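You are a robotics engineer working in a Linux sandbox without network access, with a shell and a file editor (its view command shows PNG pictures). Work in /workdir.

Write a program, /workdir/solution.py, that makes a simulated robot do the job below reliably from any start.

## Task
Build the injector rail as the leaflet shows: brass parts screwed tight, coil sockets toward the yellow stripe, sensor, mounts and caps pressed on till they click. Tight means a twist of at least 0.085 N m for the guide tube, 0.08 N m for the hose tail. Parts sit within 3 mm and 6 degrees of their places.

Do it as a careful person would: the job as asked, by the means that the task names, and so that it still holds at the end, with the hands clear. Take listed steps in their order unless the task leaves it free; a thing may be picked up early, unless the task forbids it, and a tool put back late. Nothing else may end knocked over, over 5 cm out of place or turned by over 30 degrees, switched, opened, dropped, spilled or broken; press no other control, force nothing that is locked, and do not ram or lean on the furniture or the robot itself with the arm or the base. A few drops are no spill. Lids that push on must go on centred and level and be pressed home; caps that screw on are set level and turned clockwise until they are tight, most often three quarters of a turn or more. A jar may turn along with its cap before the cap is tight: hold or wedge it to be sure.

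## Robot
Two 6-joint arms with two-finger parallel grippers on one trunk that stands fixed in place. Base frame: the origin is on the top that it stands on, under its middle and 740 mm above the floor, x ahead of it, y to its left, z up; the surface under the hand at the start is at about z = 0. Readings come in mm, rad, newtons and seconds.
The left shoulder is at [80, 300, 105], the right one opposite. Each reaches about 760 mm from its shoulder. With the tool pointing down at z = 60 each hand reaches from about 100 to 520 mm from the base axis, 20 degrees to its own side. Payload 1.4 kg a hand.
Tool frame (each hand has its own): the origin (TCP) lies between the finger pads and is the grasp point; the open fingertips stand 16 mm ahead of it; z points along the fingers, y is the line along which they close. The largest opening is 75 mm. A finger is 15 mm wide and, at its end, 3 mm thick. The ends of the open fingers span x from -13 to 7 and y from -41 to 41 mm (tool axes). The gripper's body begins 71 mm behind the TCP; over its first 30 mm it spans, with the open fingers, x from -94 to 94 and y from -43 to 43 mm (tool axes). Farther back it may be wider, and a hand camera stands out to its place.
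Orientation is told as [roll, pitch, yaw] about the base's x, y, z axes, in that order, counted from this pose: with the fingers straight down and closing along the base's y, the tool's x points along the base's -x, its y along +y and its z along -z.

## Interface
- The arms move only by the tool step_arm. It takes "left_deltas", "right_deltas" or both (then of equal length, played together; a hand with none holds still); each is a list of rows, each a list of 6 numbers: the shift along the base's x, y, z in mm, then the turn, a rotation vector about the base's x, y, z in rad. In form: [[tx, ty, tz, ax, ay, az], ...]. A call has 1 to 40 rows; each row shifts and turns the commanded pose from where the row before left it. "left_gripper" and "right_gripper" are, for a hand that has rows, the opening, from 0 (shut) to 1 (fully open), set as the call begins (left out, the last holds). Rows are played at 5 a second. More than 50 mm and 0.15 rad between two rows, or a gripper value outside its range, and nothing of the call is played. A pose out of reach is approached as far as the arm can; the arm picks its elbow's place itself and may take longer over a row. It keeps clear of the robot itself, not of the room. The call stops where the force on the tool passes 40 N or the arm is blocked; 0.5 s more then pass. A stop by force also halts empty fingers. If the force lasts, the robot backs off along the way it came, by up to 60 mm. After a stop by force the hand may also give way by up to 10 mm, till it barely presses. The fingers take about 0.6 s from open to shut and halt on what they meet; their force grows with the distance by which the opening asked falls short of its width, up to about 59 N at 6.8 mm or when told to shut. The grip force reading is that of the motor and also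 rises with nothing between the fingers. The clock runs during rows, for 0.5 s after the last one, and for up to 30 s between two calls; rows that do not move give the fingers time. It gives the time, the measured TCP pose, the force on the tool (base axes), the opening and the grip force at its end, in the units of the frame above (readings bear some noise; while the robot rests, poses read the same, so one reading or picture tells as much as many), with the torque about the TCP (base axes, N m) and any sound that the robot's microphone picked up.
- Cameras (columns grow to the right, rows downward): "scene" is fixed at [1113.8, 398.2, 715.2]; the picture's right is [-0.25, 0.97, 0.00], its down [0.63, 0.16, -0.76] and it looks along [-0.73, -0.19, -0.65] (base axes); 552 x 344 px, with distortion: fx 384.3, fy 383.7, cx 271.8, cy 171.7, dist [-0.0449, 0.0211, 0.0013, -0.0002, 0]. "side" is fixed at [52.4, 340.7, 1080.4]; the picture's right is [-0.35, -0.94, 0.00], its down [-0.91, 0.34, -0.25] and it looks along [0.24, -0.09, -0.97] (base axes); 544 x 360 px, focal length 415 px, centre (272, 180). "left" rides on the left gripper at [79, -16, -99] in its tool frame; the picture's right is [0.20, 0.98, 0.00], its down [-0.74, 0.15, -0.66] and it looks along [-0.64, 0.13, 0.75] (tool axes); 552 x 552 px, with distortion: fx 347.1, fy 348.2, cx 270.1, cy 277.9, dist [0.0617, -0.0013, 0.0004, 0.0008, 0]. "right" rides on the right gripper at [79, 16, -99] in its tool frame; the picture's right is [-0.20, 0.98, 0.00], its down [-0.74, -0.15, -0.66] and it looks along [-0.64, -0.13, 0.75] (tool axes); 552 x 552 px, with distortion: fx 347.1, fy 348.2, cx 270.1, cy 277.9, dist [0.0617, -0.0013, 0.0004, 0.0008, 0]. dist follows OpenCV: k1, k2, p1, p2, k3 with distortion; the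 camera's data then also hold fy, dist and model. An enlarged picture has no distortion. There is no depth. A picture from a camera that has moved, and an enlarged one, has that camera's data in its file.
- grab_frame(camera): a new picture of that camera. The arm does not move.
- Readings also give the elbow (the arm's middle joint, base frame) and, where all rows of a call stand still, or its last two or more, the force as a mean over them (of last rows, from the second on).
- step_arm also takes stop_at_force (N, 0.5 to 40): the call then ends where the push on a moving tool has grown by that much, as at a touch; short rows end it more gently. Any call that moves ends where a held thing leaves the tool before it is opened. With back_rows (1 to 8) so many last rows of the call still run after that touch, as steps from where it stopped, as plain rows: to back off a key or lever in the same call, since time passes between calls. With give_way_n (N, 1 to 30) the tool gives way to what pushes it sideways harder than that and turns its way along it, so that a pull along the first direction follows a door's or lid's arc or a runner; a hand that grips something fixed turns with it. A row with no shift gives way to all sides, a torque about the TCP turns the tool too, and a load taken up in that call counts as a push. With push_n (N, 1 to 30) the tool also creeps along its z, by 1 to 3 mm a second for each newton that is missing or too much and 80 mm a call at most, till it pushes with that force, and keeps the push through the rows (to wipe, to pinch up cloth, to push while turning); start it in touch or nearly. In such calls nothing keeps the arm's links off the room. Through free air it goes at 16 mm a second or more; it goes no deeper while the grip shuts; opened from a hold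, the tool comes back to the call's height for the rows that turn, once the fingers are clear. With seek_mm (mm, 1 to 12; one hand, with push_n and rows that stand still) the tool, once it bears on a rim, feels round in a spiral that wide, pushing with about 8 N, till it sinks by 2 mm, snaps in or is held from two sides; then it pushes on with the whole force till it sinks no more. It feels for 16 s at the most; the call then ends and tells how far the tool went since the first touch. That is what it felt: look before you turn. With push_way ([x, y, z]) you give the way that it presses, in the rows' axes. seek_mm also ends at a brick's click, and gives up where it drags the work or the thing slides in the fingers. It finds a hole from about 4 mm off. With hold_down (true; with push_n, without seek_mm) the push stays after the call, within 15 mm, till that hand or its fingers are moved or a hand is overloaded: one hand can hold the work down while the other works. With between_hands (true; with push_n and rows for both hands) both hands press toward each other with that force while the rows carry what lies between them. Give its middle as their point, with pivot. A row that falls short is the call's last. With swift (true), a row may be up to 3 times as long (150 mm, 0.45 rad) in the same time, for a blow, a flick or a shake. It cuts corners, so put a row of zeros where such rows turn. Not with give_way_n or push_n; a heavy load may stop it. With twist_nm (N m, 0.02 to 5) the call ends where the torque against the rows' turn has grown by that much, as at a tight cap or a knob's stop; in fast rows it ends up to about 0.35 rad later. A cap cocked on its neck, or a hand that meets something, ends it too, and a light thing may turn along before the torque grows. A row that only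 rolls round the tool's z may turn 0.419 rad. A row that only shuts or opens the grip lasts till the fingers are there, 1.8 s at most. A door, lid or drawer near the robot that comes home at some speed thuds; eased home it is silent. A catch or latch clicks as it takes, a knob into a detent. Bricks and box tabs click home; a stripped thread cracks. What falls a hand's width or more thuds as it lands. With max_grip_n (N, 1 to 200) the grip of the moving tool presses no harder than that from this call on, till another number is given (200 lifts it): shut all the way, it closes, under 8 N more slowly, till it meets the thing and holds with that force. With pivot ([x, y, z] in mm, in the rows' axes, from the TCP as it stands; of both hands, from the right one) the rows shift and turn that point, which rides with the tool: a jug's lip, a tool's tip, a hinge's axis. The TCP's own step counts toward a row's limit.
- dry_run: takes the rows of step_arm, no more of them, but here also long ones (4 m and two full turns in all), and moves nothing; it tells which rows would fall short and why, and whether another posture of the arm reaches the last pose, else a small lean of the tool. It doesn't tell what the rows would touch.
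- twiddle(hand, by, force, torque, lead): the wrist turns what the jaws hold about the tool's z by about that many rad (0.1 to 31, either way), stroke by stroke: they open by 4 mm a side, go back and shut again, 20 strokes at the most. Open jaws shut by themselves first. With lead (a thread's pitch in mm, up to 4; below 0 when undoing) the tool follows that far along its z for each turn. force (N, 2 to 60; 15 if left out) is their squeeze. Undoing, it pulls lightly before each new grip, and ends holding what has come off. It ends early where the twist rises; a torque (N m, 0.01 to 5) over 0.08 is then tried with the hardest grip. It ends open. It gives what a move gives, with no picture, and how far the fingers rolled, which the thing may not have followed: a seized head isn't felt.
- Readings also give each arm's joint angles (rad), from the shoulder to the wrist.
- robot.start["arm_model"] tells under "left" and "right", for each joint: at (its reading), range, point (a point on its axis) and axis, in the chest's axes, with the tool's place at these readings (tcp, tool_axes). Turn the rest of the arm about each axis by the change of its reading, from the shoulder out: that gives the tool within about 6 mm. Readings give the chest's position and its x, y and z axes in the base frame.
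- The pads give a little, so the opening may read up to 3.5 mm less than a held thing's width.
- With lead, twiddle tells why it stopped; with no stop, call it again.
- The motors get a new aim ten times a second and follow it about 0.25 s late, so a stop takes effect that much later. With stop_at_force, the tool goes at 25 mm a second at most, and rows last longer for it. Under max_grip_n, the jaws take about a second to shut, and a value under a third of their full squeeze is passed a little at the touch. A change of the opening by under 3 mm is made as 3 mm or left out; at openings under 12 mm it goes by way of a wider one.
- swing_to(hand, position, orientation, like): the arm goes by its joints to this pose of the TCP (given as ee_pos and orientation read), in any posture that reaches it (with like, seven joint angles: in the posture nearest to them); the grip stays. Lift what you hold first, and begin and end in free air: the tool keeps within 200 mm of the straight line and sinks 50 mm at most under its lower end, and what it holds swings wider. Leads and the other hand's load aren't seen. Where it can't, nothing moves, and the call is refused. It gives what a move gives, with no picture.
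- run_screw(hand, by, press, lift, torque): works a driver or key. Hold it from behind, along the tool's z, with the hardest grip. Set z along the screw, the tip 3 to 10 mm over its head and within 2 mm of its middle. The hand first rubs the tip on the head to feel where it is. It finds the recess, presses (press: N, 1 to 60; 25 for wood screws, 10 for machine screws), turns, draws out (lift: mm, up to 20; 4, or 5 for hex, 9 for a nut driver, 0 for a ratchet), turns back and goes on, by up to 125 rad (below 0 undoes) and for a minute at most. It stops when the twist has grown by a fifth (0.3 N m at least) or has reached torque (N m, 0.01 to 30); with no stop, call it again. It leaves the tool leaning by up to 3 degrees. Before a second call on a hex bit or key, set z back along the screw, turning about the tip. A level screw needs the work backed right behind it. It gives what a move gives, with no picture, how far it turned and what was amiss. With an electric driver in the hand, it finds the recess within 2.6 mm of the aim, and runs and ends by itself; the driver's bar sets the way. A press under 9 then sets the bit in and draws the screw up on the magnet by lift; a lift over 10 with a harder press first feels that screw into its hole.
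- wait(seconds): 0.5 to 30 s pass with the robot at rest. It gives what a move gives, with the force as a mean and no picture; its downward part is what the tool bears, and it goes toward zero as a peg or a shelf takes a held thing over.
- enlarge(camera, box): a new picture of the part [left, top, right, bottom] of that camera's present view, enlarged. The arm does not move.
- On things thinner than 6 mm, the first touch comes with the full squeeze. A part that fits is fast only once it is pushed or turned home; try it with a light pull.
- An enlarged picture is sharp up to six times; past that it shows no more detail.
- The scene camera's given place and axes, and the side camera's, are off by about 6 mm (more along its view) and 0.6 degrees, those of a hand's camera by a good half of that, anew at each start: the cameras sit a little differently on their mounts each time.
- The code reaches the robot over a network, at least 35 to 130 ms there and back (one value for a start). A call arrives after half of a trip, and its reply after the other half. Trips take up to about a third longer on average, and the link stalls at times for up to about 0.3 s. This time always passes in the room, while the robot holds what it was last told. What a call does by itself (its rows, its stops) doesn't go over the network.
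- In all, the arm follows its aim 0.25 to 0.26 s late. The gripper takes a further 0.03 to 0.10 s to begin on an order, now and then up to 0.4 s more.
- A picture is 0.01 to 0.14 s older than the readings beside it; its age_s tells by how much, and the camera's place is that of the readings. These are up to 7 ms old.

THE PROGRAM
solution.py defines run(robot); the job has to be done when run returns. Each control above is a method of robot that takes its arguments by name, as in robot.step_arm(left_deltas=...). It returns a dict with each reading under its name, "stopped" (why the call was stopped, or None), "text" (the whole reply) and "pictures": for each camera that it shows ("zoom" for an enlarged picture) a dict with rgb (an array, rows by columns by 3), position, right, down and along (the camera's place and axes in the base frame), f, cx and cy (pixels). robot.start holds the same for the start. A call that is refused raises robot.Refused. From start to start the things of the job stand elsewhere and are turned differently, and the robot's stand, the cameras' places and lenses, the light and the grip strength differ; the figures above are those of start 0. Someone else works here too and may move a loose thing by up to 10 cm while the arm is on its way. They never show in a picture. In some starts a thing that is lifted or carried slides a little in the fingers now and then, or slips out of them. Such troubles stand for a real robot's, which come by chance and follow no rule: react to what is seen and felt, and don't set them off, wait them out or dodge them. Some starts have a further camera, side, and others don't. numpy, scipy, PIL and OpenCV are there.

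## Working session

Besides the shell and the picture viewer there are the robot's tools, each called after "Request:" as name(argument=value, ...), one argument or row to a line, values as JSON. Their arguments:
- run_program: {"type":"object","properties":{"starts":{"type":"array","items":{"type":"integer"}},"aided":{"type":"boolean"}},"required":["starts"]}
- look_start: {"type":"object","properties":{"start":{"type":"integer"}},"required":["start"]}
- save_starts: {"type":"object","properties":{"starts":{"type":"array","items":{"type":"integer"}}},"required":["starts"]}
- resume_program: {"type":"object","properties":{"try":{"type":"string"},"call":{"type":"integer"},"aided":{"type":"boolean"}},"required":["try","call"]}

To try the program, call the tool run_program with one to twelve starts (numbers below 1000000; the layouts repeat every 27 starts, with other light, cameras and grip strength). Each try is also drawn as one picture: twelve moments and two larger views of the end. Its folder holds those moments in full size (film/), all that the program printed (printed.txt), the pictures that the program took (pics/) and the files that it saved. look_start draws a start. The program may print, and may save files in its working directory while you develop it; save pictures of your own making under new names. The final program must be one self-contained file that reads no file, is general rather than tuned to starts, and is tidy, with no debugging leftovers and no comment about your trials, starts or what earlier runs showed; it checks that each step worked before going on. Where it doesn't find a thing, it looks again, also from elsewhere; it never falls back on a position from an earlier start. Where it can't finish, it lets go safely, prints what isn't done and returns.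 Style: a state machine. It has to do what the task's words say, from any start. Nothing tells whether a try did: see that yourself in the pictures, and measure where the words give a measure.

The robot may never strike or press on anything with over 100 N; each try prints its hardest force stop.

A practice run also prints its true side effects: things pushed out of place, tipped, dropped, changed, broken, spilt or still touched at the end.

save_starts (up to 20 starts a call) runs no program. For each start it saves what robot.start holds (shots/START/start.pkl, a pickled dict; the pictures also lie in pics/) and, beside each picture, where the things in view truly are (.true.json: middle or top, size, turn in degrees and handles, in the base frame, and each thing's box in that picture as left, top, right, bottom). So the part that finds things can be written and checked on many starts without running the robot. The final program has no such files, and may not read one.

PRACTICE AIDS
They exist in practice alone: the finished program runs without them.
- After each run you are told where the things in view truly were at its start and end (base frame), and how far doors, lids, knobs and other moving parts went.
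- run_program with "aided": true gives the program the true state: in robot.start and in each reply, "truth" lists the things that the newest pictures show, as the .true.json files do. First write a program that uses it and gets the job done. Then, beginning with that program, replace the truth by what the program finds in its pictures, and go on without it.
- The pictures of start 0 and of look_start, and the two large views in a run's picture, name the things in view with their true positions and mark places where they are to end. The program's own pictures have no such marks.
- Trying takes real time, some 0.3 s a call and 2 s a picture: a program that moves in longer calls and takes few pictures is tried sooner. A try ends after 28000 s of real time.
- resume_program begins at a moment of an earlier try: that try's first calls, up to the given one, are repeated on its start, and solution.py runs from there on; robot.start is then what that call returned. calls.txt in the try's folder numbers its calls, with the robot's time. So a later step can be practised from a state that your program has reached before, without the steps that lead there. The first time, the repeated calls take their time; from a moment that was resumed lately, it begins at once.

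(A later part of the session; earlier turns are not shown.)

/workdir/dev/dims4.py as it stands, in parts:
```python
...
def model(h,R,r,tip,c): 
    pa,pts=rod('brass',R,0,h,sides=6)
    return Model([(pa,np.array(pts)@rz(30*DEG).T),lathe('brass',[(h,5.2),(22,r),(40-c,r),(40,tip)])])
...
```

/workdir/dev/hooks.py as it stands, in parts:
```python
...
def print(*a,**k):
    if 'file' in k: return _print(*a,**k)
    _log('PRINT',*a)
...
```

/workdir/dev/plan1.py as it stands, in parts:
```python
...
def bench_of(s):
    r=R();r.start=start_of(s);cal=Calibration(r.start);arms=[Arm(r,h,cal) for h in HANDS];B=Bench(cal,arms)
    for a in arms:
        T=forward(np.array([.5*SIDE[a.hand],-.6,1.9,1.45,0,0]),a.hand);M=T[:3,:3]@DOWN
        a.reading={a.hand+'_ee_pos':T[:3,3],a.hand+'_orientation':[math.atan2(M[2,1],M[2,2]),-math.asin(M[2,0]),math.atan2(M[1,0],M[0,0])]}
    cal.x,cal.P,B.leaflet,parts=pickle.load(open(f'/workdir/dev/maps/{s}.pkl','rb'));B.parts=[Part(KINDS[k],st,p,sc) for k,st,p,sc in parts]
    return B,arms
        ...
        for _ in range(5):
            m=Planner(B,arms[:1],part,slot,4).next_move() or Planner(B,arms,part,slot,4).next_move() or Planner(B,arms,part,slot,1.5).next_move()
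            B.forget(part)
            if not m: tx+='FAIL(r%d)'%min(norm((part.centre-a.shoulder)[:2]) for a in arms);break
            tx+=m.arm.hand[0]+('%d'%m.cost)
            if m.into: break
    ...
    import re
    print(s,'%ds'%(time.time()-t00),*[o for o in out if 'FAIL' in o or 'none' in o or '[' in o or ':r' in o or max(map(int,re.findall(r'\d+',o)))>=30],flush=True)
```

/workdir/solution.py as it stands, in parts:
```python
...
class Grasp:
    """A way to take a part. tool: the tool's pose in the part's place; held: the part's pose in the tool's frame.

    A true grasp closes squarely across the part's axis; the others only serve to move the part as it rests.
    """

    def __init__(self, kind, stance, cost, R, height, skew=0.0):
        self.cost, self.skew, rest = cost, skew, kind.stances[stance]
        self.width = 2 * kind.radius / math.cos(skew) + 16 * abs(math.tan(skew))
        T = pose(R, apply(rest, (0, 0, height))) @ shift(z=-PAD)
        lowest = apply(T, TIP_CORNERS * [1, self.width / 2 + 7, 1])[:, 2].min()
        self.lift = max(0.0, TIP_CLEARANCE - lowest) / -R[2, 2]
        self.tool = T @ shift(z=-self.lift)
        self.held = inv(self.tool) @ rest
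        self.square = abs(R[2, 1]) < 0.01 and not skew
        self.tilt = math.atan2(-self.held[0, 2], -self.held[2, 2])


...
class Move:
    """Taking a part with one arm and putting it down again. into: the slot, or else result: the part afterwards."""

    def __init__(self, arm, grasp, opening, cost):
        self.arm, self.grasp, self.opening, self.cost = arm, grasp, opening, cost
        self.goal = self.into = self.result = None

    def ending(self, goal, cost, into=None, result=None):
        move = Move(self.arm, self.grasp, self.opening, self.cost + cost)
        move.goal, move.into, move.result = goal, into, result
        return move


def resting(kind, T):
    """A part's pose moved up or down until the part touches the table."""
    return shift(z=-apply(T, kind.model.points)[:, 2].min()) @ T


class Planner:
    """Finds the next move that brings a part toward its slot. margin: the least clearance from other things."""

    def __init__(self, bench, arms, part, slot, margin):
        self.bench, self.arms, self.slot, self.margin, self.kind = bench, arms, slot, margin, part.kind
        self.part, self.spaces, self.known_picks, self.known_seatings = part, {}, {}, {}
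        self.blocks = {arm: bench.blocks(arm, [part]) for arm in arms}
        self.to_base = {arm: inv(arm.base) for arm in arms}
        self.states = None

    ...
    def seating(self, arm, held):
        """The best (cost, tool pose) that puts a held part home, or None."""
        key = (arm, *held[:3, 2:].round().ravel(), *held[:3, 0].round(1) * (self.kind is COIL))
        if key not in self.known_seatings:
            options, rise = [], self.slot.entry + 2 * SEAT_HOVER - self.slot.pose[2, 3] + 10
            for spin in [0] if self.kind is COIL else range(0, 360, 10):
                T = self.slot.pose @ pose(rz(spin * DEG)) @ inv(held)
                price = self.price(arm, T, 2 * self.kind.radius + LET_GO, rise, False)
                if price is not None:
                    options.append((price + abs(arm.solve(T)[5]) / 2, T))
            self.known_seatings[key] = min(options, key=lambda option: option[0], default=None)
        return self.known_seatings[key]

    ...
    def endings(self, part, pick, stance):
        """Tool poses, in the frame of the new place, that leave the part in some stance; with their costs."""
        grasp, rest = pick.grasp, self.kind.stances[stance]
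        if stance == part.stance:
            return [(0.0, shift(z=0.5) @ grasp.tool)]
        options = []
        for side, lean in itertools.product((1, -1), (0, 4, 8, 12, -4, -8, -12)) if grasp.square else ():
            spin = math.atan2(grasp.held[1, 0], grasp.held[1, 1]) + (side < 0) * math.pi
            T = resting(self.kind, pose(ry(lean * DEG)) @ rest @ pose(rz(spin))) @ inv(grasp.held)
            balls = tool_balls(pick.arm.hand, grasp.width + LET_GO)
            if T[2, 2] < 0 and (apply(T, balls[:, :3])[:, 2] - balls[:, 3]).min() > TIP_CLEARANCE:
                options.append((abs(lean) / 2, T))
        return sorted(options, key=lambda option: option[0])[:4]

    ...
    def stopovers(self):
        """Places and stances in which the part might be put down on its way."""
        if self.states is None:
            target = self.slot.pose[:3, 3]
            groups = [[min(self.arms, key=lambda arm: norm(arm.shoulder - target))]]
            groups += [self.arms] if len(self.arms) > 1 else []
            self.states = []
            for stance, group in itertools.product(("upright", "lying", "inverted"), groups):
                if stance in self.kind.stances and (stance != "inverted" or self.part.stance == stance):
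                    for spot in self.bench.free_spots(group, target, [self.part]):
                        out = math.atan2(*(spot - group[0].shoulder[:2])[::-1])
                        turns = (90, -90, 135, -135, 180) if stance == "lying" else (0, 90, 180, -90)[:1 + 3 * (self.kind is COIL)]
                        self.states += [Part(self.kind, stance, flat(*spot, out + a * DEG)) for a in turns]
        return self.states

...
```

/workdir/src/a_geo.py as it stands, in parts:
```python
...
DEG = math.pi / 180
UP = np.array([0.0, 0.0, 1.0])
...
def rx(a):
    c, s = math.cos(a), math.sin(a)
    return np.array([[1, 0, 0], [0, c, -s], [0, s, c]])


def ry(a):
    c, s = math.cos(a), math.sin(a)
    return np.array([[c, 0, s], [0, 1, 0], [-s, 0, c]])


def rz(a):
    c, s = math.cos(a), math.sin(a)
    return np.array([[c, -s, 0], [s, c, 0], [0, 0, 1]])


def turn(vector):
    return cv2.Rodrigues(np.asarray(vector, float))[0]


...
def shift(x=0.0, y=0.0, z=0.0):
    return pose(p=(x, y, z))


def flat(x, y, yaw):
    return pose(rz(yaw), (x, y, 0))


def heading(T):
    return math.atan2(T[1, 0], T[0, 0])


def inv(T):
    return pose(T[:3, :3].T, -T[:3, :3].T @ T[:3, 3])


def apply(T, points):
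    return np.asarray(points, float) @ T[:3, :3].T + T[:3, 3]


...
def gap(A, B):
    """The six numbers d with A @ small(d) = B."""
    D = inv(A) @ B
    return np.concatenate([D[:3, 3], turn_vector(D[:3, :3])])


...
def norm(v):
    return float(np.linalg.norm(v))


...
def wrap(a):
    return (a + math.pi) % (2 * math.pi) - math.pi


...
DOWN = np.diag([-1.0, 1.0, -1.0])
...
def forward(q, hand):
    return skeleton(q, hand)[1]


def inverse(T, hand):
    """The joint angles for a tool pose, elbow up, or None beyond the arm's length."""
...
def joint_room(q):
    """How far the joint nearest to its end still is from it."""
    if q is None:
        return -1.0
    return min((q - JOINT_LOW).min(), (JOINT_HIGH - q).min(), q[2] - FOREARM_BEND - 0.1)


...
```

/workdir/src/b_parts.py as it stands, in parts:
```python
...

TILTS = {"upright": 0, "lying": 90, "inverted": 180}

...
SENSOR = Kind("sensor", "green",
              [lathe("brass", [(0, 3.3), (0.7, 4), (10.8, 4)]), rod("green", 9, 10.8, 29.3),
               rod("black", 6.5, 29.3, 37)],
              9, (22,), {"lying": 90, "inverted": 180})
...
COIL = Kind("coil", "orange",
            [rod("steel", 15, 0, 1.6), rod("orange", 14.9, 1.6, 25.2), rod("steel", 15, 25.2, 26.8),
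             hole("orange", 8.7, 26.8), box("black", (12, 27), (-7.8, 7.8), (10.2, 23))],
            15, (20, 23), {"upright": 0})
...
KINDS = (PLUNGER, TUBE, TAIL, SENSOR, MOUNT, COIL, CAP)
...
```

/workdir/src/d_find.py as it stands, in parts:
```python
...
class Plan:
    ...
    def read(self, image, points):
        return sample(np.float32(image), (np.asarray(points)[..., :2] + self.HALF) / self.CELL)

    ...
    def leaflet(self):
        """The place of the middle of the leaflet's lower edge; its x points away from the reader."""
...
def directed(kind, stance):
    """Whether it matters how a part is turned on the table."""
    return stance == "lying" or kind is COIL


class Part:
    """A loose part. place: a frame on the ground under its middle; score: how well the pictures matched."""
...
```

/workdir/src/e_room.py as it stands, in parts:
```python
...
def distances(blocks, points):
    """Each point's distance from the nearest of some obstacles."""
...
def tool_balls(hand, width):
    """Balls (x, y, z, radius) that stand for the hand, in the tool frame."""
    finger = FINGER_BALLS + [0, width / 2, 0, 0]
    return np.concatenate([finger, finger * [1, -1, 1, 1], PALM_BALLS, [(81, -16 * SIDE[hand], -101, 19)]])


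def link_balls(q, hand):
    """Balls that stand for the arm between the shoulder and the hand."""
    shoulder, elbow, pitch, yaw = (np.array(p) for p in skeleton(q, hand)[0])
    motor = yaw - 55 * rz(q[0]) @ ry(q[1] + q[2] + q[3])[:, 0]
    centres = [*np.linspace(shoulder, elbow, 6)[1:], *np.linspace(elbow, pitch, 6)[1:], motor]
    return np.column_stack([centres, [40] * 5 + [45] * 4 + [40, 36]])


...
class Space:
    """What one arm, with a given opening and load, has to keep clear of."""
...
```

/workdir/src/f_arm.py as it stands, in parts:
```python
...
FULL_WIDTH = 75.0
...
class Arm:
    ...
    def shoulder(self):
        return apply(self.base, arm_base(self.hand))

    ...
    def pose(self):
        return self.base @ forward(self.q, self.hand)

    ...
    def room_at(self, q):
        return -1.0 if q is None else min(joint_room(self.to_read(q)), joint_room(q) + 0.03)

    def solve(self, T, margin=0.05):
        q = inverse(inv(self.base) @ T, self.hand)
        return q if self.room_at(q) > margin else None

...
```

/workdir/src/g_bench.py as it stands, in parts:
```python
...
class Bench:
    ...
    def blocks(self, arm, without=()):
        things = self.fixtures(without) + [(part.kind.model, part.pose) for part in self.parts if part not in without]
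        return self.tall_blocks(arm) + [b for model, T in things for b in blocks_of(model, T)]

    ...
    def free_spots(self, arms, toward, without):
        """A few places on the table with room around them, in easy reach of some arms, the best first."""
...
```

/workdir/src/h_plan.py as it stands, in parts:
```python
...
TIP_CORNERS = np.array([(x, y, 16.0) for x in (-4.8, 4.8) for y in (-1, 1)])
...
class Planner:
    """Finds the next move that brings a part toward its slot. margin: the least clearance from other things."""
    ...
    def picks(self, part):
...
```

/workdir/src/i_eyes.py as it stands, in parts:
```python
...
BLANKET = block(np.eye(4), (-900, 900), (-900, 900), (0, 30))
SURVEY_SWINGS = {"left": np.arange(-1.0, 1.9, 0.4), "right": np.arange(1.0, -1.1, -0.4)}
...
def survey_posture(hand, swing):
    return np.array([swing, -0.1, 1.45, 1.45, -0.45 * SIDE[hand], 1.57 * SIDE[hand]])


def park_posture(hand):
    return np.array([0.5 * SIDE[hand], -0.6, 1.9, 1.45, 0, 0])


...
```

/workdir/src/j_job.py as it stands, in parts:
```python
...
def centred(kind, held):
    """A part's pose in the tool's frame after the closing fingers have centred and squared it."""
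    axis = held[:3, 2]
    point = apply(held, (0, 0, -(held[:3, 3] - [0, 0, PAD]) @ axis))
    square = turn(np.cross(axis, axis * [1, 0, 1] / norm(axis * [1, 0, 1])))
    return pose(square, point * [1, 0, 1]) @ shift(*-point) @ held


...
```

View /tmp/a.png

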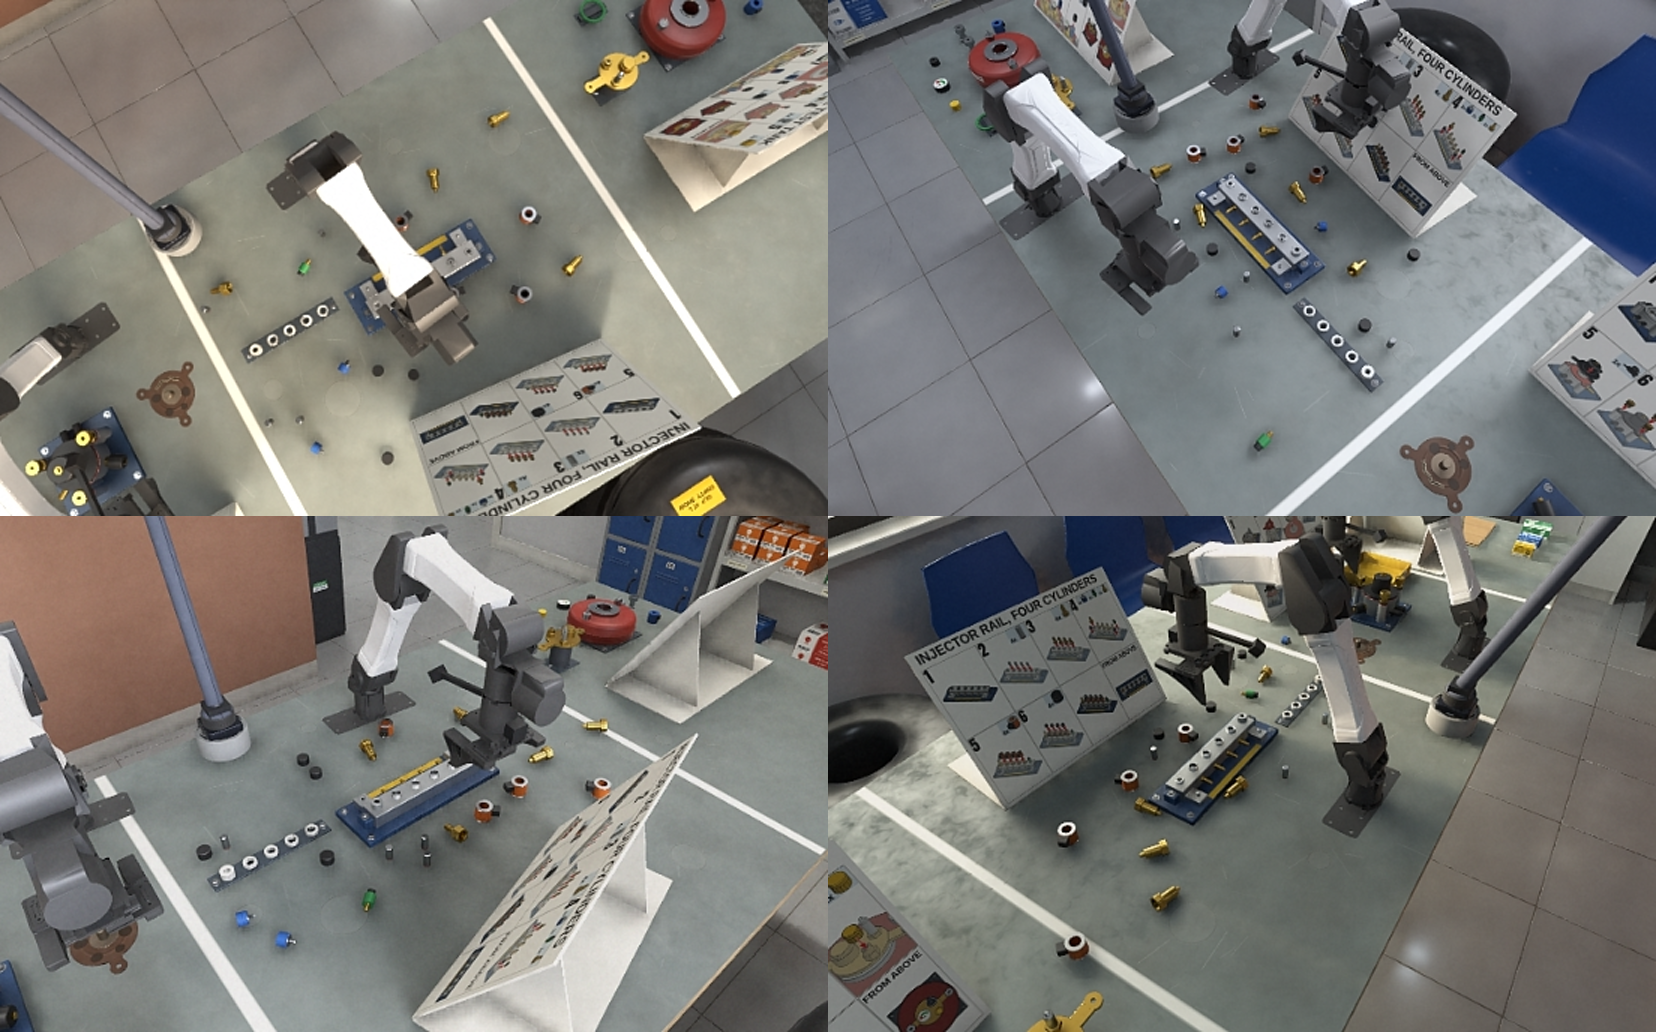

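```bash
cd /workdir; cat > dev/plan3.py <<'E'
import sys;_a=sys.argv[1:];sys.argv=sys.argv[:1]
exec(open('/workdir/dev/plan1.py').read().split("if __name__")[0])
np.set_printoptions(precision=0)
rng=np.random.default_rng(0)
for s in map(int,_a):
    B,arms=bench_of(s)
    need={k:sum(x.kind is k for x in B.slots) for k in KINDS}
    B.parts=[p for k in KINDS for p in sorted([p for p in B.parts if p.kind is k],key=lambda p:-p.score)[:need[k]]]
    for p in B.parts:
        slot=next(x for x in B.slots if x.kind is p.kind);a=min(arms,key=lambda a:norm(p.centre-a.shoulder));r=norm((p.centre-a.shoulder)[:2])
        if 130<r<590 : continue
        P=Planner(B,arms,p,slot,4)
        if P.picks(p): continue
        res=[];nik=0;out=math.atan2(*(p.centre-a.shoulder)[1::-1])
        for _ in range(30000):
            spin=rng.uniform(-180,180);tilt=rng.uniform(-50,60);lean=rng.uniform(-30,30);pad=rng.uniform(6,13)
            h=rng.uniform(.3,.85)*p.kind.length
            R=rz(out+spin*DEG)@ry(-tilt*DEG)@rx(lean*DEG)@DOWN
            T=pose(R,apply(p.pose,(0,0,h)))@shift(z=-pad);w=2*p.kind.radius+14
            lift=max(0,2.5-apply(T,TIP_CORNERS*[1,w/2,1])[:,2].min());T=shift(z=lift)@T
            if lift>5: continue
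            q=a.solve(T,.04)
            if q is None: continue
            nik+=1
            sp=P.spaces.setdefault((a,w),None) or Space(a,P.blocks[a],w);P.spaces[a,w]=sp
            room=sp.room(q,True)
            res.append((room,spin,tilt,lean,pad,h,lift,wrap(2*(heading(T@pose(rz(math.pi)))-heading(p.place)))/2/DEG,a.room_at(q)*100))
        res=np.array(res).reshape(-1,9);ok=res[res[:,0]>3]
        print(s,p.kind.name,p.stance,'r%d'%r,'ik',nik,'ok',len(ok),'maxroom',res[:,0].max(initial=-99).round(),'  room spin tilt lean pad h lift skew jr')
        for x in ok[np.argsort(np.abs(ok[:,3])+np.abs(ok[:,2])/4+ok[:,6]*2)][:4]: print('    ',x)
E
export OMP_NUM_THREADS=1; (timeout 500 python3 dev/plan3.py 1 3 4 > /tmp/p1.txt 2>&1 &  timeout 500 python3 dev/plan3.py 5 13 21 23 > /tmp/p2.txt 2>&1; wait); cat /tmp/p1.txt /tmp/p2.txt
```

```text
1 cap upright r607 ik 1430 ok 27 maxroom 12.0   room spin tilt lean pad h lift skew jr
     [   4. -117.  -33.    6.   13.   10.    0.   48.   11.]
     [   6. -106.  -24.   15.   11.   13.    1.   59.   14.]
     [   3. -112.  -29.   10.    8.   10.    4.   53.   17.]
     [  9. -91.   3.  22.  13.  10.   3.  74.  16.]
Traceback (most recent call last):
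  File "/workdir/dev/plan3.py", line 6, in <module>
    B,arms=bench_of(s)
           ~~~~~~~~^^^
  File "<string>", line 4, in bench_of
TypeError: 'numpy.ndarray' object is not callable
5 coil upright r659 ik 1033 ok 207 maxroom 33.0   room spin tilt lean pad h lift skew jr
     [  9.  17.  47.   1.   8.  14.   0. -55.  25.]
     [ 14.  20.  45.  -2.  10.  21.   0. -53.  13.]
     [ 16. -23.  47.  -2.  13.  16.   0.  85.   4.]
     [ 11.  35.  52.  -1.  13.  23.   0. -38.  17.]
Traceback (most recent call last):
  File "/workdir/dev/plan3.py", line 6, in <module>
    B,arms=bench_of(s)
           ~~~~~~~~^^^
  File "<string>", line 4, in bench_of
TypeError: 'numpy.ndarray' object is not callable
```

```bash
cd /workdir; sed -i 's/R=rz(out/M=rz(out/;s/T=pose(R,apply/T=pose(M,apply/' dev/plan3.py; export OMP_NUM_THREADS=1; (timeout 500 python3 dev/plan3.py 3 4 > /tmp/p1.txt 2>&1 &  timeout 500 python3 dev/plan3.py 13 21 23 > /tmp/p2.txt 2>&1; wait); cat /tmp/p1.txt /tmp/p2.txt
```

```text
3 plunger upright r759 ik 0 ok 0 maxroom -99.0   room spin tilt lean pad h lift skew jr
3 sensor lying r671 ik 617 ok 96 maxroom 25.0   room spin tilt lean pad h lift skew jr
     [ 6. -3. 48. -3. 13. 16.  0. 78. 30.]
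     [ 9.  3. 47.  2. 10. 12.  2. 84. 21.]
     [11. -9. 46.  3. 11. 27.  1. 71.  7.]
     [ 10.  10.  46.  -3.  10.  12.   2. -89.  12.]
3 cap upright r701 ik 183 ok 0 maxroom -1.0   room spin tilt lean pad h lift skew jr
4 coil upright r708 ik 186 ok 0 maxroom -13.0   room spin tilt lean pad h lift skew jr
13 guide tube lying r715 ik 95 ok 0 maxroom -6.0   room spin tilt lean pad h lift skew jr
21 coil upright r82 ik 15459 ok 1037 maxroom 22.0   room spin tilt lean pad h lift skew jr
     [  4.  49. -15.   1.   7.  19.   0.  78.  43.]
     [  8.  42. -17.   1.   7.  22.   0.  72.  42.]
     [  4.  38. -16.   2.  11.  11.   0.  67.  46.]
     [  4.  38. -20.   1.   7.  22.   0.  67.  41.]
23 guide tube lying r681 ik 496 ok 47 maxroom 19.0   room spin tilt lean pad h lift skew jr
     [10. -2. 47.  3. 12. 17.  0. -9. 18.]
     [ 5. 13. 49. -6.  9. 20.  1.  6. 24.]
     [ 3.  1. 50. -6.  8. 26.  2. -7.  9.]
     [  8. -23.  46.  13.  12.  17.   0. -30.  21.]
```

```bash
cd /workdir; cat > dev/plan4.py <<'E'
import sys;_a=sys.argv[1:];sys.argv=sys.argv[:1]
exec(open('/workdir/dev/plan1.py').read().split("if __name__")[0])
from scipy.optimize import minimize
np.set_printoptions(precision=0)
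def comps(sp,q):
    T, links = sp.base @ forward(q, sp.hand), link_balls(q, sp.hand);links[:, :3] = apply(sp.base, links[:, :3])
    points, radii = apply(T, sp.balls[:, :3]), sp.balls[:, 3];above = (points[:, 2] - radii)[sp.balls[:, 2] < -20]
    return np.array([above.min(),(distances(sp.blocks, points) - radii).min(),(distances(sp.blocks, links[3:, :3]) - links[3:, 3]).min()])
rng=np.random.default_rng(0)
for s in map(int,_a):
    B,arms=bench_of(s)
    need={k:sum(x.kind is k for x in B.slots) for k in KINDS}
    B.parts=[p for k in KINDS for p in sorted([p for p in B.parts if p.kind is k],key=lambda p:-p.score)[:need[k]]]
    for p in B.parts:
        slot=next(x for x in B.slots if x.kind is p.kind);a=min(arms,key=lambda a:norm(p.centre-a.shoulder));r=norm((p.centre-a.shoulder)[:2])
        if r<690 : continue
        P=Planner(B,arms,p,slot,4);res=[];out=math.atan2(*(p.centre-a.shoulder)[1::-1]);w=2*p.kind.radius+12;sp=Space(a,P.blocks[a],w)
        for _ in range(40000):
            spin=rng.uniform(-70,70);tilt=rng.uniform(40,75);pad=rng.uniform(11,14);h=rng.uniform(.15,.85)*p.kind.length
            M=rz(out+rng.uniform(-.15,.15))@ry(-tilt*DEG)@rz(spin*DEG)@DOWN
            T=pose(M,apply(p.pose,(0,0,h)))@shift(z=-pad)
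            lift=max(0,2.5-apply(T,TIP_CORNERS*[1,w/2,1])[:,2].min());T=shift(z=lift)@T
            if lift>5: continue
            q=a.solve(T,.02)
            if q is None: continue
            res.append((*comps(sp,q),spin,tilt,math.asin(M[2,1])/DEG,pad,h,lift,a.room_at(q)*100))
        res=np.array(res).reshape(-1,10);ok=res[res[:,:3].min(1)>2]
        print(s,p.kind.name,p.stance,'r%d'%r,p.centre,'leaflet',B.leaflet[:2,3],'ik',len(res),'ok',len(ok),'  table hand arm spin tilt lean pad h lift jr')
        for x in (ok[np.argsort(np.abs(ok[:,5]))] if len(ok) else res[np.argsort(-res[:,:3].min(1))])[:4]: print('    ',x)
E
export OMP_NUM_THREADS=1; (timeout 500 python3 dev/plan4.py 3 > /tmp/p1.txt 2>&1 &  timeout 500 python3 dev/plan4.py 4 13 > /tmp/p2.txt 2>&1; wait); cat /tmp/p1.txt /tmp/p2.txt
```

```text
3 plunger upright r759 [  41. -342.   13.] leaflet [304.  48.] ik 3808 ok 47   table hand arm spin tilt lean pad h lift jr
     [  5.   5.  72. -50.  69.  46.  13.  20.   0.   8.]
     [  4.   3.  71. -51.  68.  46.  14.  16.   0.   8.]
     [  5.   3.  71. -51.  68.  46.  13.  17.   0.   3.]
     [  8.   3.  72. -51.  68.  46.  12.  21.   0.   3.]
3 cap upright r701 [  22. -285.    8.] leaflet [304.  48.] ik 6361 ok 94   table hand arm spin tilt lean pad h lift jr
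     [  2.   9. 116.  26.  52. -20.  13.  11.   2.   6.]
     [  3.   3. 116.  27.  52. -21.  14.  13.   1.   8.]
     [  4.   5. 111.  28.  52. -22.  12.  10.   5.   2.]
     [  4.   8. 116.  29.  52. -22.  12.  12.   2.   7.]
4 coil upright r708 [314. 288.  13.] leaflet [220.  16.] ik 13308 ok 0   table hand arm spin tilt lean pad h lift jr
     [ -9. -16.  26.   6.  55.  -5.  14.   7.   2.  10.]
     [-12. -17.  27.   4.  56.  -3.  12.   5.   4.  18.]
     [-10. -17.  29.   4.  56.  -3.  11.  11.   0.   5.]
     [-12. -17.  27.   2.  56.  -1.  12.   7.   2.   9.]
13 guide tube lying r715 [258. 352.  10.] leaflet [248.  32.] ik 12684 ok 1181   table hand arm spin tilt lean pad h lift jr
     [  4.  30. 100.  14.  53. -11.  14.   8.   0.  16.]
     [  6.  36.  96.  18.  52. -14.  13.   8.   0.   5.]
     [  4.  39.  98.  17.  53. -14.  14.  11.   0.   7.]
     [  2.  29. 100.  18.  54. -14.  13.   8.   0.  28.]
```

```bash
cd /workdir; tail -n +1 runs/017_start22/log.txt | cut -c1-140 | sed -n 10,18p; cat > /tmp/t.py <<'E'
import sys;sys.argv=sys.argv[:1]
exec(open('/workdir/dev/plan1.py').read().split("if __name__")[0])
for s in range(24):
    B,arms=bench_of(s);o=[]
    for a in arms:
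        sp=Space(a,B.blocks(a)+[BLANKET],0)
        o.append('%s park %d surv %s'%(a.hand,sp.room(park_posture(a.hand)),[int(sp.room(survey_posture(a.hand,w))) for w in SURVEY_SWINGS[a.hand]]))
    if 'right park 40' not in o[1] or '-' in ''.join(o): print(s,B.calibration.x[-3:],*o)
E
OMP_NUM_THREADS=1 python3 /tmp/t.py
```

```text
  55.0   look ok sup 0.87 len 221 sur 1.9
  55.0   parts gui/l(140,111)87 gui/l(87,-97)87 gui/l(-181,99)85 gui/l(-31,211)86 hos/l(111,-238)88 mou/l(202,55)85 mou/l(38,-252)86 sen/l(0
  69.5 PRINT Trouble: no clear way for the arm
  69.5 RECOVER #38 
  71.9 FIND #39 plunger -63
  76.6   look no rail
  76.6 PLAN #41 
  76.6   plan plunger upright [ 227.6 -279.1   12.9] score 0.66 left cost 9.1 tilt 30 skew 0 sq True open 30 -> slot
  76.6 PICK #41 
0 [304.38 141.04  -0.04] left park 40 surv [31, 40, 40, 40, 40, 40, 40, 40] right park 30 surv [33, 40, 40, 27, -8, -19]
1 [380.84 347.43  -0.1 ] left park 38 surv [29, 40, 40, 40, 40, 40, 40, 40] right park 40 surv [33, 40, 0, -19, -19, -19]
2 [295.73 371.16   0.1 ] left park 40 surv [31, 40, 40, 40, 40, 40, 40, 40] right park 40 surv [33, 40, 9, -13, -1, 40]
3 [425.66 -28.69   1.45] left park -6 surv [30, 40, 40, 40, 33, 11, 40, 31] right park 40 surv [33, 40, 40, 40, 40, 40]
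4 [323.   422.17   0.01] left park 36 surv [32, 40, 40, 40, 40, 40, 40, 40] right park 40 surv [33, 24, -3, -19, -19, 10]
5 [316.92 430.76   0.06] left park 40 surv [31, 40, 40, 40, 40, 40, 40, 40] right park 40 surv [33, 35, 9, -16, -9, 40]
6 [359.93 225.16  -0.04] left park 40 surv [30, 40, 40, 40, 40, 40, 40, 40] right park 40 surv [33, 40, 40, 0, -19, 8]
7 [329.52 154.89  -0.08] left park 40 surv [30, 40, 40, 40, 40, 40, 40, 40] right park 30 surv [33, 40, 40, 13, -13, -19]
8 [329.22 206.09   0.02] left park 39 surv [28, 40, 40, 40, 40, 40, 40, 40] right park 40 surv [33, 40, 40, 2, -19, 17]
9 [324.38 419.18  -0.04] left park 37 surv [29, 40, 40, 40, 40, 40, 40, 40] right park 37 surv [33, 9, -19, -19, -19, -19]
10 [322.99 365.25  -0.06] left park 35 surv [31, 40, 40, 40, 40, 40, 40, 40] right park 24 surv [33, 14, -7, -19, -19, -19]
11 [318.54 289.36  -0.03] left park 40 surv [33, 40, 40, 40, 40, 40, 40, 40] right park 40 surv [33, 40, -4, -16, -19, -17]
12 [350.61 367.59  -0.04] left park 36 surv [29, 40, 40, 40, 40, 40, 40, 40] right park 40 surv [33, 37, -1, -19, -19, -3]
14 [304.58 326.2   -0.06] left park 40 surv [29, 40, 40, 40, 40, 40, 40, 40] right park 10 surv [33, 31, -4, -19, -19, -19]
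15 [359.65 338.58  -0.02] left park 38 surv [30, 40, 40, 40, 40, 40, 40, 40] right park 40 surv [33, 40, 9, -19, -18, 21]
17 [276.16 149.26  -0.01] left park 36 surv [31, 40, 40, 40, 40, 40, 40, 40] right park 18 surv [33, 40, 40, 19, -11, -19]
19 [368.53 352.89  -0.03] left park 40 surv [29, 40, 40, 40, 40, 40, 40, 40] right park 40 surv [33, 40, 9, -17, -17, 24]
20 [328.42 384.31   0.03] left park 39 surv [27, 40, 40, 40, 40, 40, 40, 40] right park 40 surv [33, 37, 8, -19, -17, 31]
22 [346.58 168.16  -0.71] left park 40 surv [30, 40, 40, 40, 40, 40, 40, 40] right park -31 surv [-14, -14, -14, -14, -14, -14]
23 [383.36 314.9   -0.06] left park 40 surv [27, 40, 40, 40, 40, 40, 40, 40] right park 40 surv [33, 40, 9, -18, -19, 15]
```

```bash
cd /workdir && cp -r src /tmp/src_ctx4 && cat > src/h_plan.py <<'E'
# ------------------------------------------------------------------ planning

TIP_CORNERS = np.array([(x, y, 16.0) for x in (-4.8, 4.8) for y in (-1, 1)])
TIP_CLEARANCE, PAD = 2.5, 8.0
PICK_HOVER, SEAT_HOVER, LET_GO = 38.0, 6.0, 7.0


def centred(held):
    """A part's pose in the tool's frame after the closing fingers have centred and squared it."""
    axis = held[:3, 2]
    point = apply(held, (0, 0, -(held[:3, 3] - [0, 0, PAD]) @ axis))
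    hinge = np.cross(axis, axis * [1, 0, 1])
    square = turn(hinge / (norm(hinge) + 1e-9) * math.asin(abs(axis[1])))
    return pose(square, point * [1, 0, 1]) @ shift(*-point) @ held


def clearance(T, width):
    """The height of the hand's lowest point."""
    balls = tool_balls("left", width)
    return (balls[:, :3] @ T[2, :3] + T[2, 3] - balls[:, 3]).min()


class Grasp:
    """A way to take a part.

    tool: the tool's pose in the part's place; way: the way out from there; held: the part's pose in the tool's frame.
    """

    def __init__(self, rest, tool, width, cost, way=UP):
        self.tool, self.width, self.cost, self.way = tool, width, cost, way
        self.held = centred(inv(tool) @ rest)


def plain_grasp(kind, stance, cost, R, height, skew=0.0):
    """The pads on the part's axis, or as near to it as the table lets them."""
    rest, width = kind.stances[stance], 2 * kind.radius / math.cos(skew) + 16 * abs(math.tan(skew))
    T = pose(R, apply(rest, (0, 0, height))) @ shift(z=-PAD)
    lift = max(0.0, TIP_CLEARANCE - apply(T, TIP_CORNERS * [1, width / 2 + 7, 1])[:, 2].min()) / -R[2, 2]
    return Grasp(rest, T @ shift(z=-lift), width, cost if lift < 11 else math.inf)


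def grasps_for(kind, stance):
    """The usual ways to take a part in some stance, the best first. A positive tilt brings the camera down."""
    grasps = []
    if stance == "lying":
        for spin, tilt, lean, skew, k in itertools.product(
                (0, 180), (48, 44, 38, 30, 20, 10, 0, -15, -30), (0, 10, -10, 20, -20),
                (0, 15, -15, 30, -30, 45, -45), range(len(kind.grips))):
            if not (k and (lean or skew)):
                R = rx(lean * DEG) @ rz((spin + skew) * DEG) @ ry(-tilt * DEG) @ DOWN
                cost = abs(tilt) / 15 + abs(lean) / 3 + (skew / 9) ** 2 + k / 2
                height = kind.grips[k] if kind.length > 30 or abs(tilt) > 35 else kind.grips[k] - 4
                grasps.append(plain_grasp(kind, stance, cost, R, height, skew * DEG))
    else:
        heights = kind.grips if stance == "upright" else [kind.length - h for h in kind.grips]
        for spin, tilt, k in itertools.product(range(0, 360, 15), (0, 10, 20, 30, 38, 45, 50, 55, -15, -30, -38),
                                               range(len(heights))):
            if kind is not COIL or abs(math.cos(spin * DEG)) > 0.9:
                R = rz(spin * DEG) @ ry(-tilt * DEG) @ DOWN
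                grasps.append(plain_grasp(kind, stance, abs(tilt) / 5 + k, R, heights[k]))
    return sorted((grasp for grasp in grasps if grasp.cost < math.inf), key=lambda grasp: grasp.cost)


GRASPS = {(kind, stance): grasps_for(kind, stance) for kind in KINDS for stance in kind.stances}
ODD_RANGE = np.array([(-75 * DEG, -45 * DEG, -120 * DEG, 0.2, PAD, 0), (75 * DEG, 72 * DEG, 120 * DEG, 0.88, 14, 4)])


def odd_grasp(part, outward, yaw, tilt, spin, share, pad, lift):
    """A grasp from any side, for a part at the end of the arm's reach or in a tight place."""
    kind, rest = part.kind, part.kind.stances[part.stance]
    R = rz(outward + yaw) @ ry(-tilt) @ rz(spin) @ DOWN
    T = pose(R, apply(rest, (0, 0, share * kind.length)) + lift * UP) @ shift(z=-pad)
    points = apply(inv(T) @ rest, kind.model.samples[::5, :3])
    across = points[points[:, 2] < 20, 1]
    skew, lean = math.asin(abs(R[:, 1] @ rest[:3, 2])), math.asin(abs(R[2, 1]))
    way = UP - R[:, 1] * R[2, 1] - 0.6 * R[:, 2]
    cost = 10 + (skew / DEG / 9) ** 2 + (lean / DEG / 12) ** 2 + (pad - PAD) / 2 + abs(share - 0.65) * 6 + lift
    return Grasp(rest, T @ shift(y=(across.max() + across.min()) / 2), np.ptp(across), cost, way / norm(way))


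class Move:
    """Taking a part with one arm and putting it down again. into: the slot, or else result: the part afterwards."""

    def __init__(self, arm, grasp, opening, cost, held):
        self.arm, self.grasp, self.opening, self.cost, self.held = arm, grasp, opening, cost, held
        self.tilt = math.atan2(-held[0, 2], -held[2, 2])
        self.goal = self.into = self.result = None

    def ending(self, cost, goal, into=None, result=None):
        move = Move(self.arm, self.grasp, self.opening, self.cost + cost, self.held)
        move.goal, move.into, move.result = goal, into, result
        return move


def resting(kind, T):
    """A part's pose moved up or down until the part touches the table."""
    return shift(z=-apply(T, kind.model.points)[:, 2].min()) @ T


def cheapest(options):
    return min(options, key=lambda option: option[0], default=None)


class Planner:
    """Finds the next move that brings a part toward its slot. margin: the least clearance from other things."""

    def __init__(self, bench, arms, part, slot, margin, daring=False):
        self.bench, self.arms, self.part, self.slot, self.kind = bench, arms, part, slot, part.kind
        self.margin, self.daring, self.memory = margin, daring, {}
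        self.blocks = {arm: bench.blocks(arm, [part]) for arm in arms}
        self.to_base = {arm: inv(arm.base) for arm in arms}

    def once(self, work, *arguments, key=None):
        """What some work gives; it is done only the first time."""
        key = (work, key or arguments)
        if key not in self.memory:
            self.memory[key] = work(*arguments)
        return self.memory[key]

    def space(self, arm, width):
        return Space(arm, self.blocks[arm], width)

    def postures(self, arm, T, out):
        """The postures at a pose and at the end of a way out from it; None where the arm has none."""
        postures = []
        for share in (0, 1):
            postures.append(inverse(self.to_base[arm] @ shift(*share * out) @ T, arm.hand))
            if joint_room(postures[-1]) < 0.02 or arm.room_at(postures[-1]) < (0.035 if self.daring else 0.06):
                return None
        return postures

    def price(self, arm, T, width, out, on_table=True):
        """What it costs to be at a pose and to come and go by some way; None where that can't be done."""
        postures, space = self.postures(arm, T, out), self.once(self.space, arm, width)
        room = space.room(postures[0], on_table) if postures else -1
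        if room < self.margin or space.room(postures[1]) < self.margin:
            return None
        failures = sum(max(0.0, 1 - norm(gap(T, other) * [1, 1, 1, 40, 40, 40]) / 40) for other in self.bench.failed_poses)
        return max(0.0, 10 - room) / 2 + max(0.0, 0.25 - min(map(arm.room_at, postures))) * 10 + 8 * failures

    def odd_grasps(self, arm, part):
        """Tries grasps at random, then ever nearer to the best of them."""
        outward = math.atan2(*(part.centre - arm.shoulder)[1::-1]) - heading(part.place)
        random, pool = np.random.default_rng(len(self.bench.failed_poses)), []
        for count in range(7000 if norm(part.centre - arm.shoulder) < 800 else 0):
            x = random.uniform(*ODD_RANGE)
            if count > 3500 and pool:
                x = np.clip(pool[random.integers(len(pool[:12]))][1] + 0.1 * (x - ODD_RANGE.mean(0)), *ODD_RANGE)
            grasp = odd_grasp(part, outward, *x)
            T, opening = part.place @ grasp.tool, round(grasp.width + 11)
            postures = opening <= FULL_WIDTH and self.postures(arm, T, PICK_HOVER * part.place[:3, :3] @ grasp.way)
            if postures:
                room = self.once(self.space, arm, opening).room(postures[0], True)
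                short = max(0.0, self.margin + 1 - room) + max(0.0, TIP_CLEARANCE - clearance(grasp.tool, opening))
                pool = sorted([*pool, (grasp.cost + 12 * short, x, grasp)], key=lambda entry: entry[0])[:400]
        return [grasp for _, _, grasp in pool if clearance(grasp.tool, grasp.width + 11) > TIP_CLEARANCE - 0.5]

    def picks(self, part):
        """The ways to take a part, the cheapest for each way of holding it."""
        found = {}
        for arm in self.arms:
            odd = self.odd_grasps(arm, part) if self.daring and part is self.part else []
            for grasp in GRASPS[self.kind, part.stance] + odd:
                key = self.hold(arm, grasp.held, 0.4)
                for extra, cost in ((18, 0), (11, 1.5))[grasp in odd:]:
                    if grasp.cost < min(found[key].cost if key in found else 99, 15 + 99 * (part is self.part)):
                        opening, out = round(grasp.width + extra), PICK_HOVER * part.place[:3, :3] @ grasp.way
                        price = self.price(arm, part.place @ grasp.tool, opening, out)
                        if price is not None:
                            if key not in found or grasp.cost + price + cost < found[key].cost:
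                                found[key] = Move(arm, grasp, opening, grasp.cost + price + cost, grasp.held)
                            break
        return sorted(found.values(), key=lambda move: move.cost)

    def hold(self, arm, held, fineness=1.0):
        """A key that is the same for grasps that hold the part alike."""
        numbers = [*held[:3, 3], *50 * held[:3, 2], *10 * held[:3, 0] * (self.kind is COIL)]
        return (arm, *np.round(np.array(numbers) * fineness))

    def seating(self, pick):
        """The best (cost, tool pose) that puts a held part home, or None."""
        options, rise = [], self.slot.entry + 2 * SEAT_HOVER - self.slot.pose[2, 3] + 10
        low, high = (-68, -35) if self.kind is SENSOR else (-8, 36)
        for spin in range(0, 1 if self.kind is COIL else 360, 10) if low < pick.tilt / DEG < high else ():
            T = self.slot.pose @ pose(rz(spin * DEG)) @ inv(pick.held)
            price = self.price(pick.arm, T, 2 * self.kind.radius + LET_GO, rise * UP, False)
            if price is not None:
                options.append((price + abs(pick.arm.solve(T, 0)[5]) / 2, T))
        return cheapest(options)

    def endings(self, pick, stance):
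        """Tool poses, in the frame of the new place, that leave the part in some stance; with their costs."""
        held, options = pick.held, []
        rolls = (0, 180, 12, -12, 168, -168) if stance == "lying" else (0,)
        for lean, roll in itertools.product((0, 4, -4, 8, -8, 12, -12), rolls):
            spin = 0 if self.kind is COIL else math.atan2(held[1, 0], held[1, 1]) + roll * DEG
            T = pose(ry(lean * DEG)) @ self.kind.stances[stance] @ pose(rz(spin))
            T = resting(self.kind, T) @ inv(held)
            if T[2, 2] < 0 and clearance(T, 2 * self.kind.radius + LET_GO) > TIP_CLEARANCE - 1.5:
                options.append((abs(lean) / 2 + 2 * bool(roll % 180), T))
        return sorted(options, key=lambda option: option[0])[:3]

    def putting(self, pick, result):
        """The best (cost, tool pose) that leaves a held part as result; a round one may stand turned any way."""
        options, width = [], min(pick.opening, 2 * self.kind.radius + (30 if self.kind is COIL else 18))
        for cost, T in self.once(self.endings, pick, result.stance, key=(self.hold(pick.arm, pick.held), result.stance)):
            for spin in [0] if directed(self.kind, result.stance) else range(0, 360, 20):
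                if not options or cost + 0.5 < cheapest(options)[0]:
                    goal = result.place @ pose(rz(spin * DEG)) @ T
                    price = self.price(pick.arm, goal, width, PICK_HOVER * UP)
                    options += [] if price is None else [(cost + price, goal)]
        return cheapest(options)

    def finish(self, pick, result=None):
        """The move that starts with a pick and ends in the slot, or else as result; None if there is none."""
        key = self.hold(pick.arm, pick.held)
        if result is None:
            option = self.once(self.seating, pick, key=key)
            return option and pick.ending(*option, into=self.slot)
        option = self.once(self.putting, pick, result, key=(key, result))
        return option and pick.ending(*option, result=result)

    def best_move(self, part, result=None):
        best = None
        for pick in self.once(self.picks, part)[:40]:
            if best and pick.cost >= best.cost:
                break
            move = self.finish(pick, result)
            best = move if move and (best is None or move.cost < best.cost) else best
        return best

    def stopovers(self):
        """Places and stances in which the part might be put down on its way."""
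        target = self.slot.pose[:3, 3]
        groups = [[min(self.arms, key=lambda arm: norm(arm.shoulder - target))]] + [self.arms] * (len(self.arms) > 1)
        states = []
        for group in groups:
            spots = self.bench.free_spots(group, (2 * target + self.part.centre) / 3, [self.part])
            for stance, spot in itertools.product(self.kind.stances, spots):
                if stance != "inverted" or self.part.stance == stance:
                    out = math.atan2(*(spot - group[0].shoulder[:2])[::-1])
                    turns = (90, -90, 135, -135, 180, 0) if directed(self.kind, stance) else (0,)
                    states += [Part(self.kind, stance, flat(*spot, out + a * DEG)) for a in turns]
        return states

    def search(self, part, depth):
        """The first move of the best way that it finds with so many stopovers; its cost is that of the whole way."""
        if depth == 0:
            return self.best_move(part)
        moves, last_stance = [], "lying" if self.kind is SENSOR else "upright"
        for result in self.once(self.stopovers):
            if result is not part and (depth > 1 or result.stance == last_stance):
                move = self.best_move(part, result)
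                then = move and self.once(self.search, result, depth - 1)
                if then:
                    move.cost += then.cost + 6
                    moves.append(move)
                    if len(moves) > 2 or part is not self.part:
                        break
        return min(moves, key=lambda move: move.cost, default=None)

    def next_move(self):
        best = None
        for depth in range(4):
            move = self.search(self.part, depth)
            if move and (best is None or move.cost < best.cost):
                best = move
            if best and best.cost < 10 * (depth + 1) + self.once(self.picks, self.part)[0].cost:
                break
        return best

    def amend(self, move, held):
        """The rest of a move, planned anew for the part as it really sits in the fingers."""
        pick = Move(move.arm, move.grasp, move.opening, 0.0, held)
        self.margin, self.memory = min(self.margin, 2.0), {(self.picks, (self.part,)): [pick]}
        return self.finish(pick, move.result) or self.next_move()


E
python3 - <<'E'
p='/workdir/dev/plan1.py';s=open(p).read()
s=s.replace("m=Planner(B,arms[:1],part,slot,4).next_move() or Planner(B,arms,part,slot,4).next_move() or Planner(B,arms,part,slot,1.5).next_move()",
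"m=Planner(B,arms[:1],part,slot,4).next_move() or Planner(B,arms,part,slot,4).next_move() or Planner(B,arms[:1],part,slot,2,True).next_move() or Planner(B,arms,part,slot,2,True).next_move()")
s=s.replace("tx+=m.arm.hand[0]+('%d'%m.cost)","tx+=m.arm.hand[0]+('%d'%m.cost)+'*'*(m.grasp.way is not UP)")
s=s.replace("if 'FAIL' in o or","if 'FAIL' in o or '*' in o or")
open(p,'w').write(s)
E
export OMP_NUM_THREADS=1; (timeout 560 python3 dev/plan1.py 1 4 5 9 11 3 > /tmp/p1.txt 2>&1 &  timeout 560 python3 dev/plan1.py 13 21 23 0 2 6 7 8 > /tmp/p2.txt 2>&1; wait); cat /tmp/p1.txt /tmp/p2.txt
```

```text
Traceback (most recent call last):
  File "/workdir/dev/plan1.py", line 20, in <module>
    m=Planner(B,arms[:1],part,slot,4).next_move() or Planner(B,arms,part,slot,4).next_move() or Planner(B,arms[:1],part,slot,2,True).next_move() or Planner(B,arms,part,slot,2,True).next_move()
                                                                                                ~~~~~~~~~~~~~~~~~~~~~~~~~~~~~~~~~~~~~~~~~~~~~~^^
  File "/workdir/src/h_plan.py", line 265, in next_move
    move = self.search(self.part, depth)
  File "/workdir/src/h_plan.py", line 249, in search
    return self.best_move(part)
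           ~~~~~~~~~~~~~~^^^^^^
  File "/workdir/src/h_plan.py", line 225, in best_move
    for pick in self.once(self.picks, part)[:40]:
                ~~~~~~~~~^^^^^^^^^^^^^^^^^^
  File "/workdir/src/h_plan.py", line 117, in once
    self.memory[key] = work(*arguments)
                       ~~~~^^^^^^^^^^^^
  File "/workdir/src/h_plan.py", line 162, in picks
    odd = self.odd_grasps(arm, part) if self.daring and part is self.part else []
          ~~~~~~~~~~~~~~~^^^^^^^^^^^
  File "/workdir/src/h_plan.py", line 149, in odd_grasps
    grasp = odd_grasp(part, outward, *x)
  File "/workdir/src/h_plan.py", line 78, in odd_grasp
    return Grasp(rest, T @ shift(y=(across.max() + across.min()) / 2), np.ptp(across), cost, way / norm(way))
  File "/workdir/src/h_plan.py", line 31, in __init__
    self.held = centred(inv(tool) @ rest)
                ~~~~~~~^^^^^^^^^^^^^^^^^^
TypeError: centred() missing 1 required positional argument: 'held'
Traceback (most recent call last):
  File "/workdir/dev/plan1.py", line 20, in <module>
    m=Planner(B,arms[:1],part,slot,4).next_move() or Planner(B,arms,part,slot,4).next_move() or Planner(B,arms[:1],part,slot,2,True).next_move() or Planner(B,arms,part,slot,2,True).next_move()
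                                                                                                ~~~~~~~~~~~~~~~~~~~~~~~~~~~~~~~~~~~~~~~~~~~~~~^^
  File "/workdir/src/h_plan.py", line 265, in next_move
    move = self.search(self.part, depth)
  File "/workdir/src/h_plan.py", line 249, in search
    return self.best_move(part)
           ~~~~~~~~~~~~~~^^^^^^
  File "/workdir/src/h_plan.py", line 225, in best_move
    for pick in self.once(self.picks, part)[:40]:
                ~~~~~~~~~^^^^^^^^^^^^^^^^^^
  File "/workdir/src/h_plan.py", line 117, in once
    self.memory[key] = work(*arguments)
                       ~~~~^^^^^^^^^^^^
  File "/workdir/src/h_plan.py", line 162, in picks
    odd = self.odd_grasps(arm, part) if self.daring and part is self.part else []
          ~~~~~~~~~~~~~~~^^^^^^^^^^^
  File "/workdir/src/h_plan.py", line 149, in odd_grasps
    grasp = odd_grasp(part, outward, *x)
  File "/workdir/src/h_plan.py", line 78, in odd_grasp
    return Grasp(rest, T @ shift(y=(across.max() + across.min()) / 2), np.ptp(across), cost, way / norm(way))
  File "/workdir/src/h_plan.py", line 31, in __init__
    self.held = centred(inv(tool) @ rest)
                ~~~~~~~^^^^^^^^^^^^^^^^^^
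TypeError: centred() missing 1 required positional argument: 'held'
```

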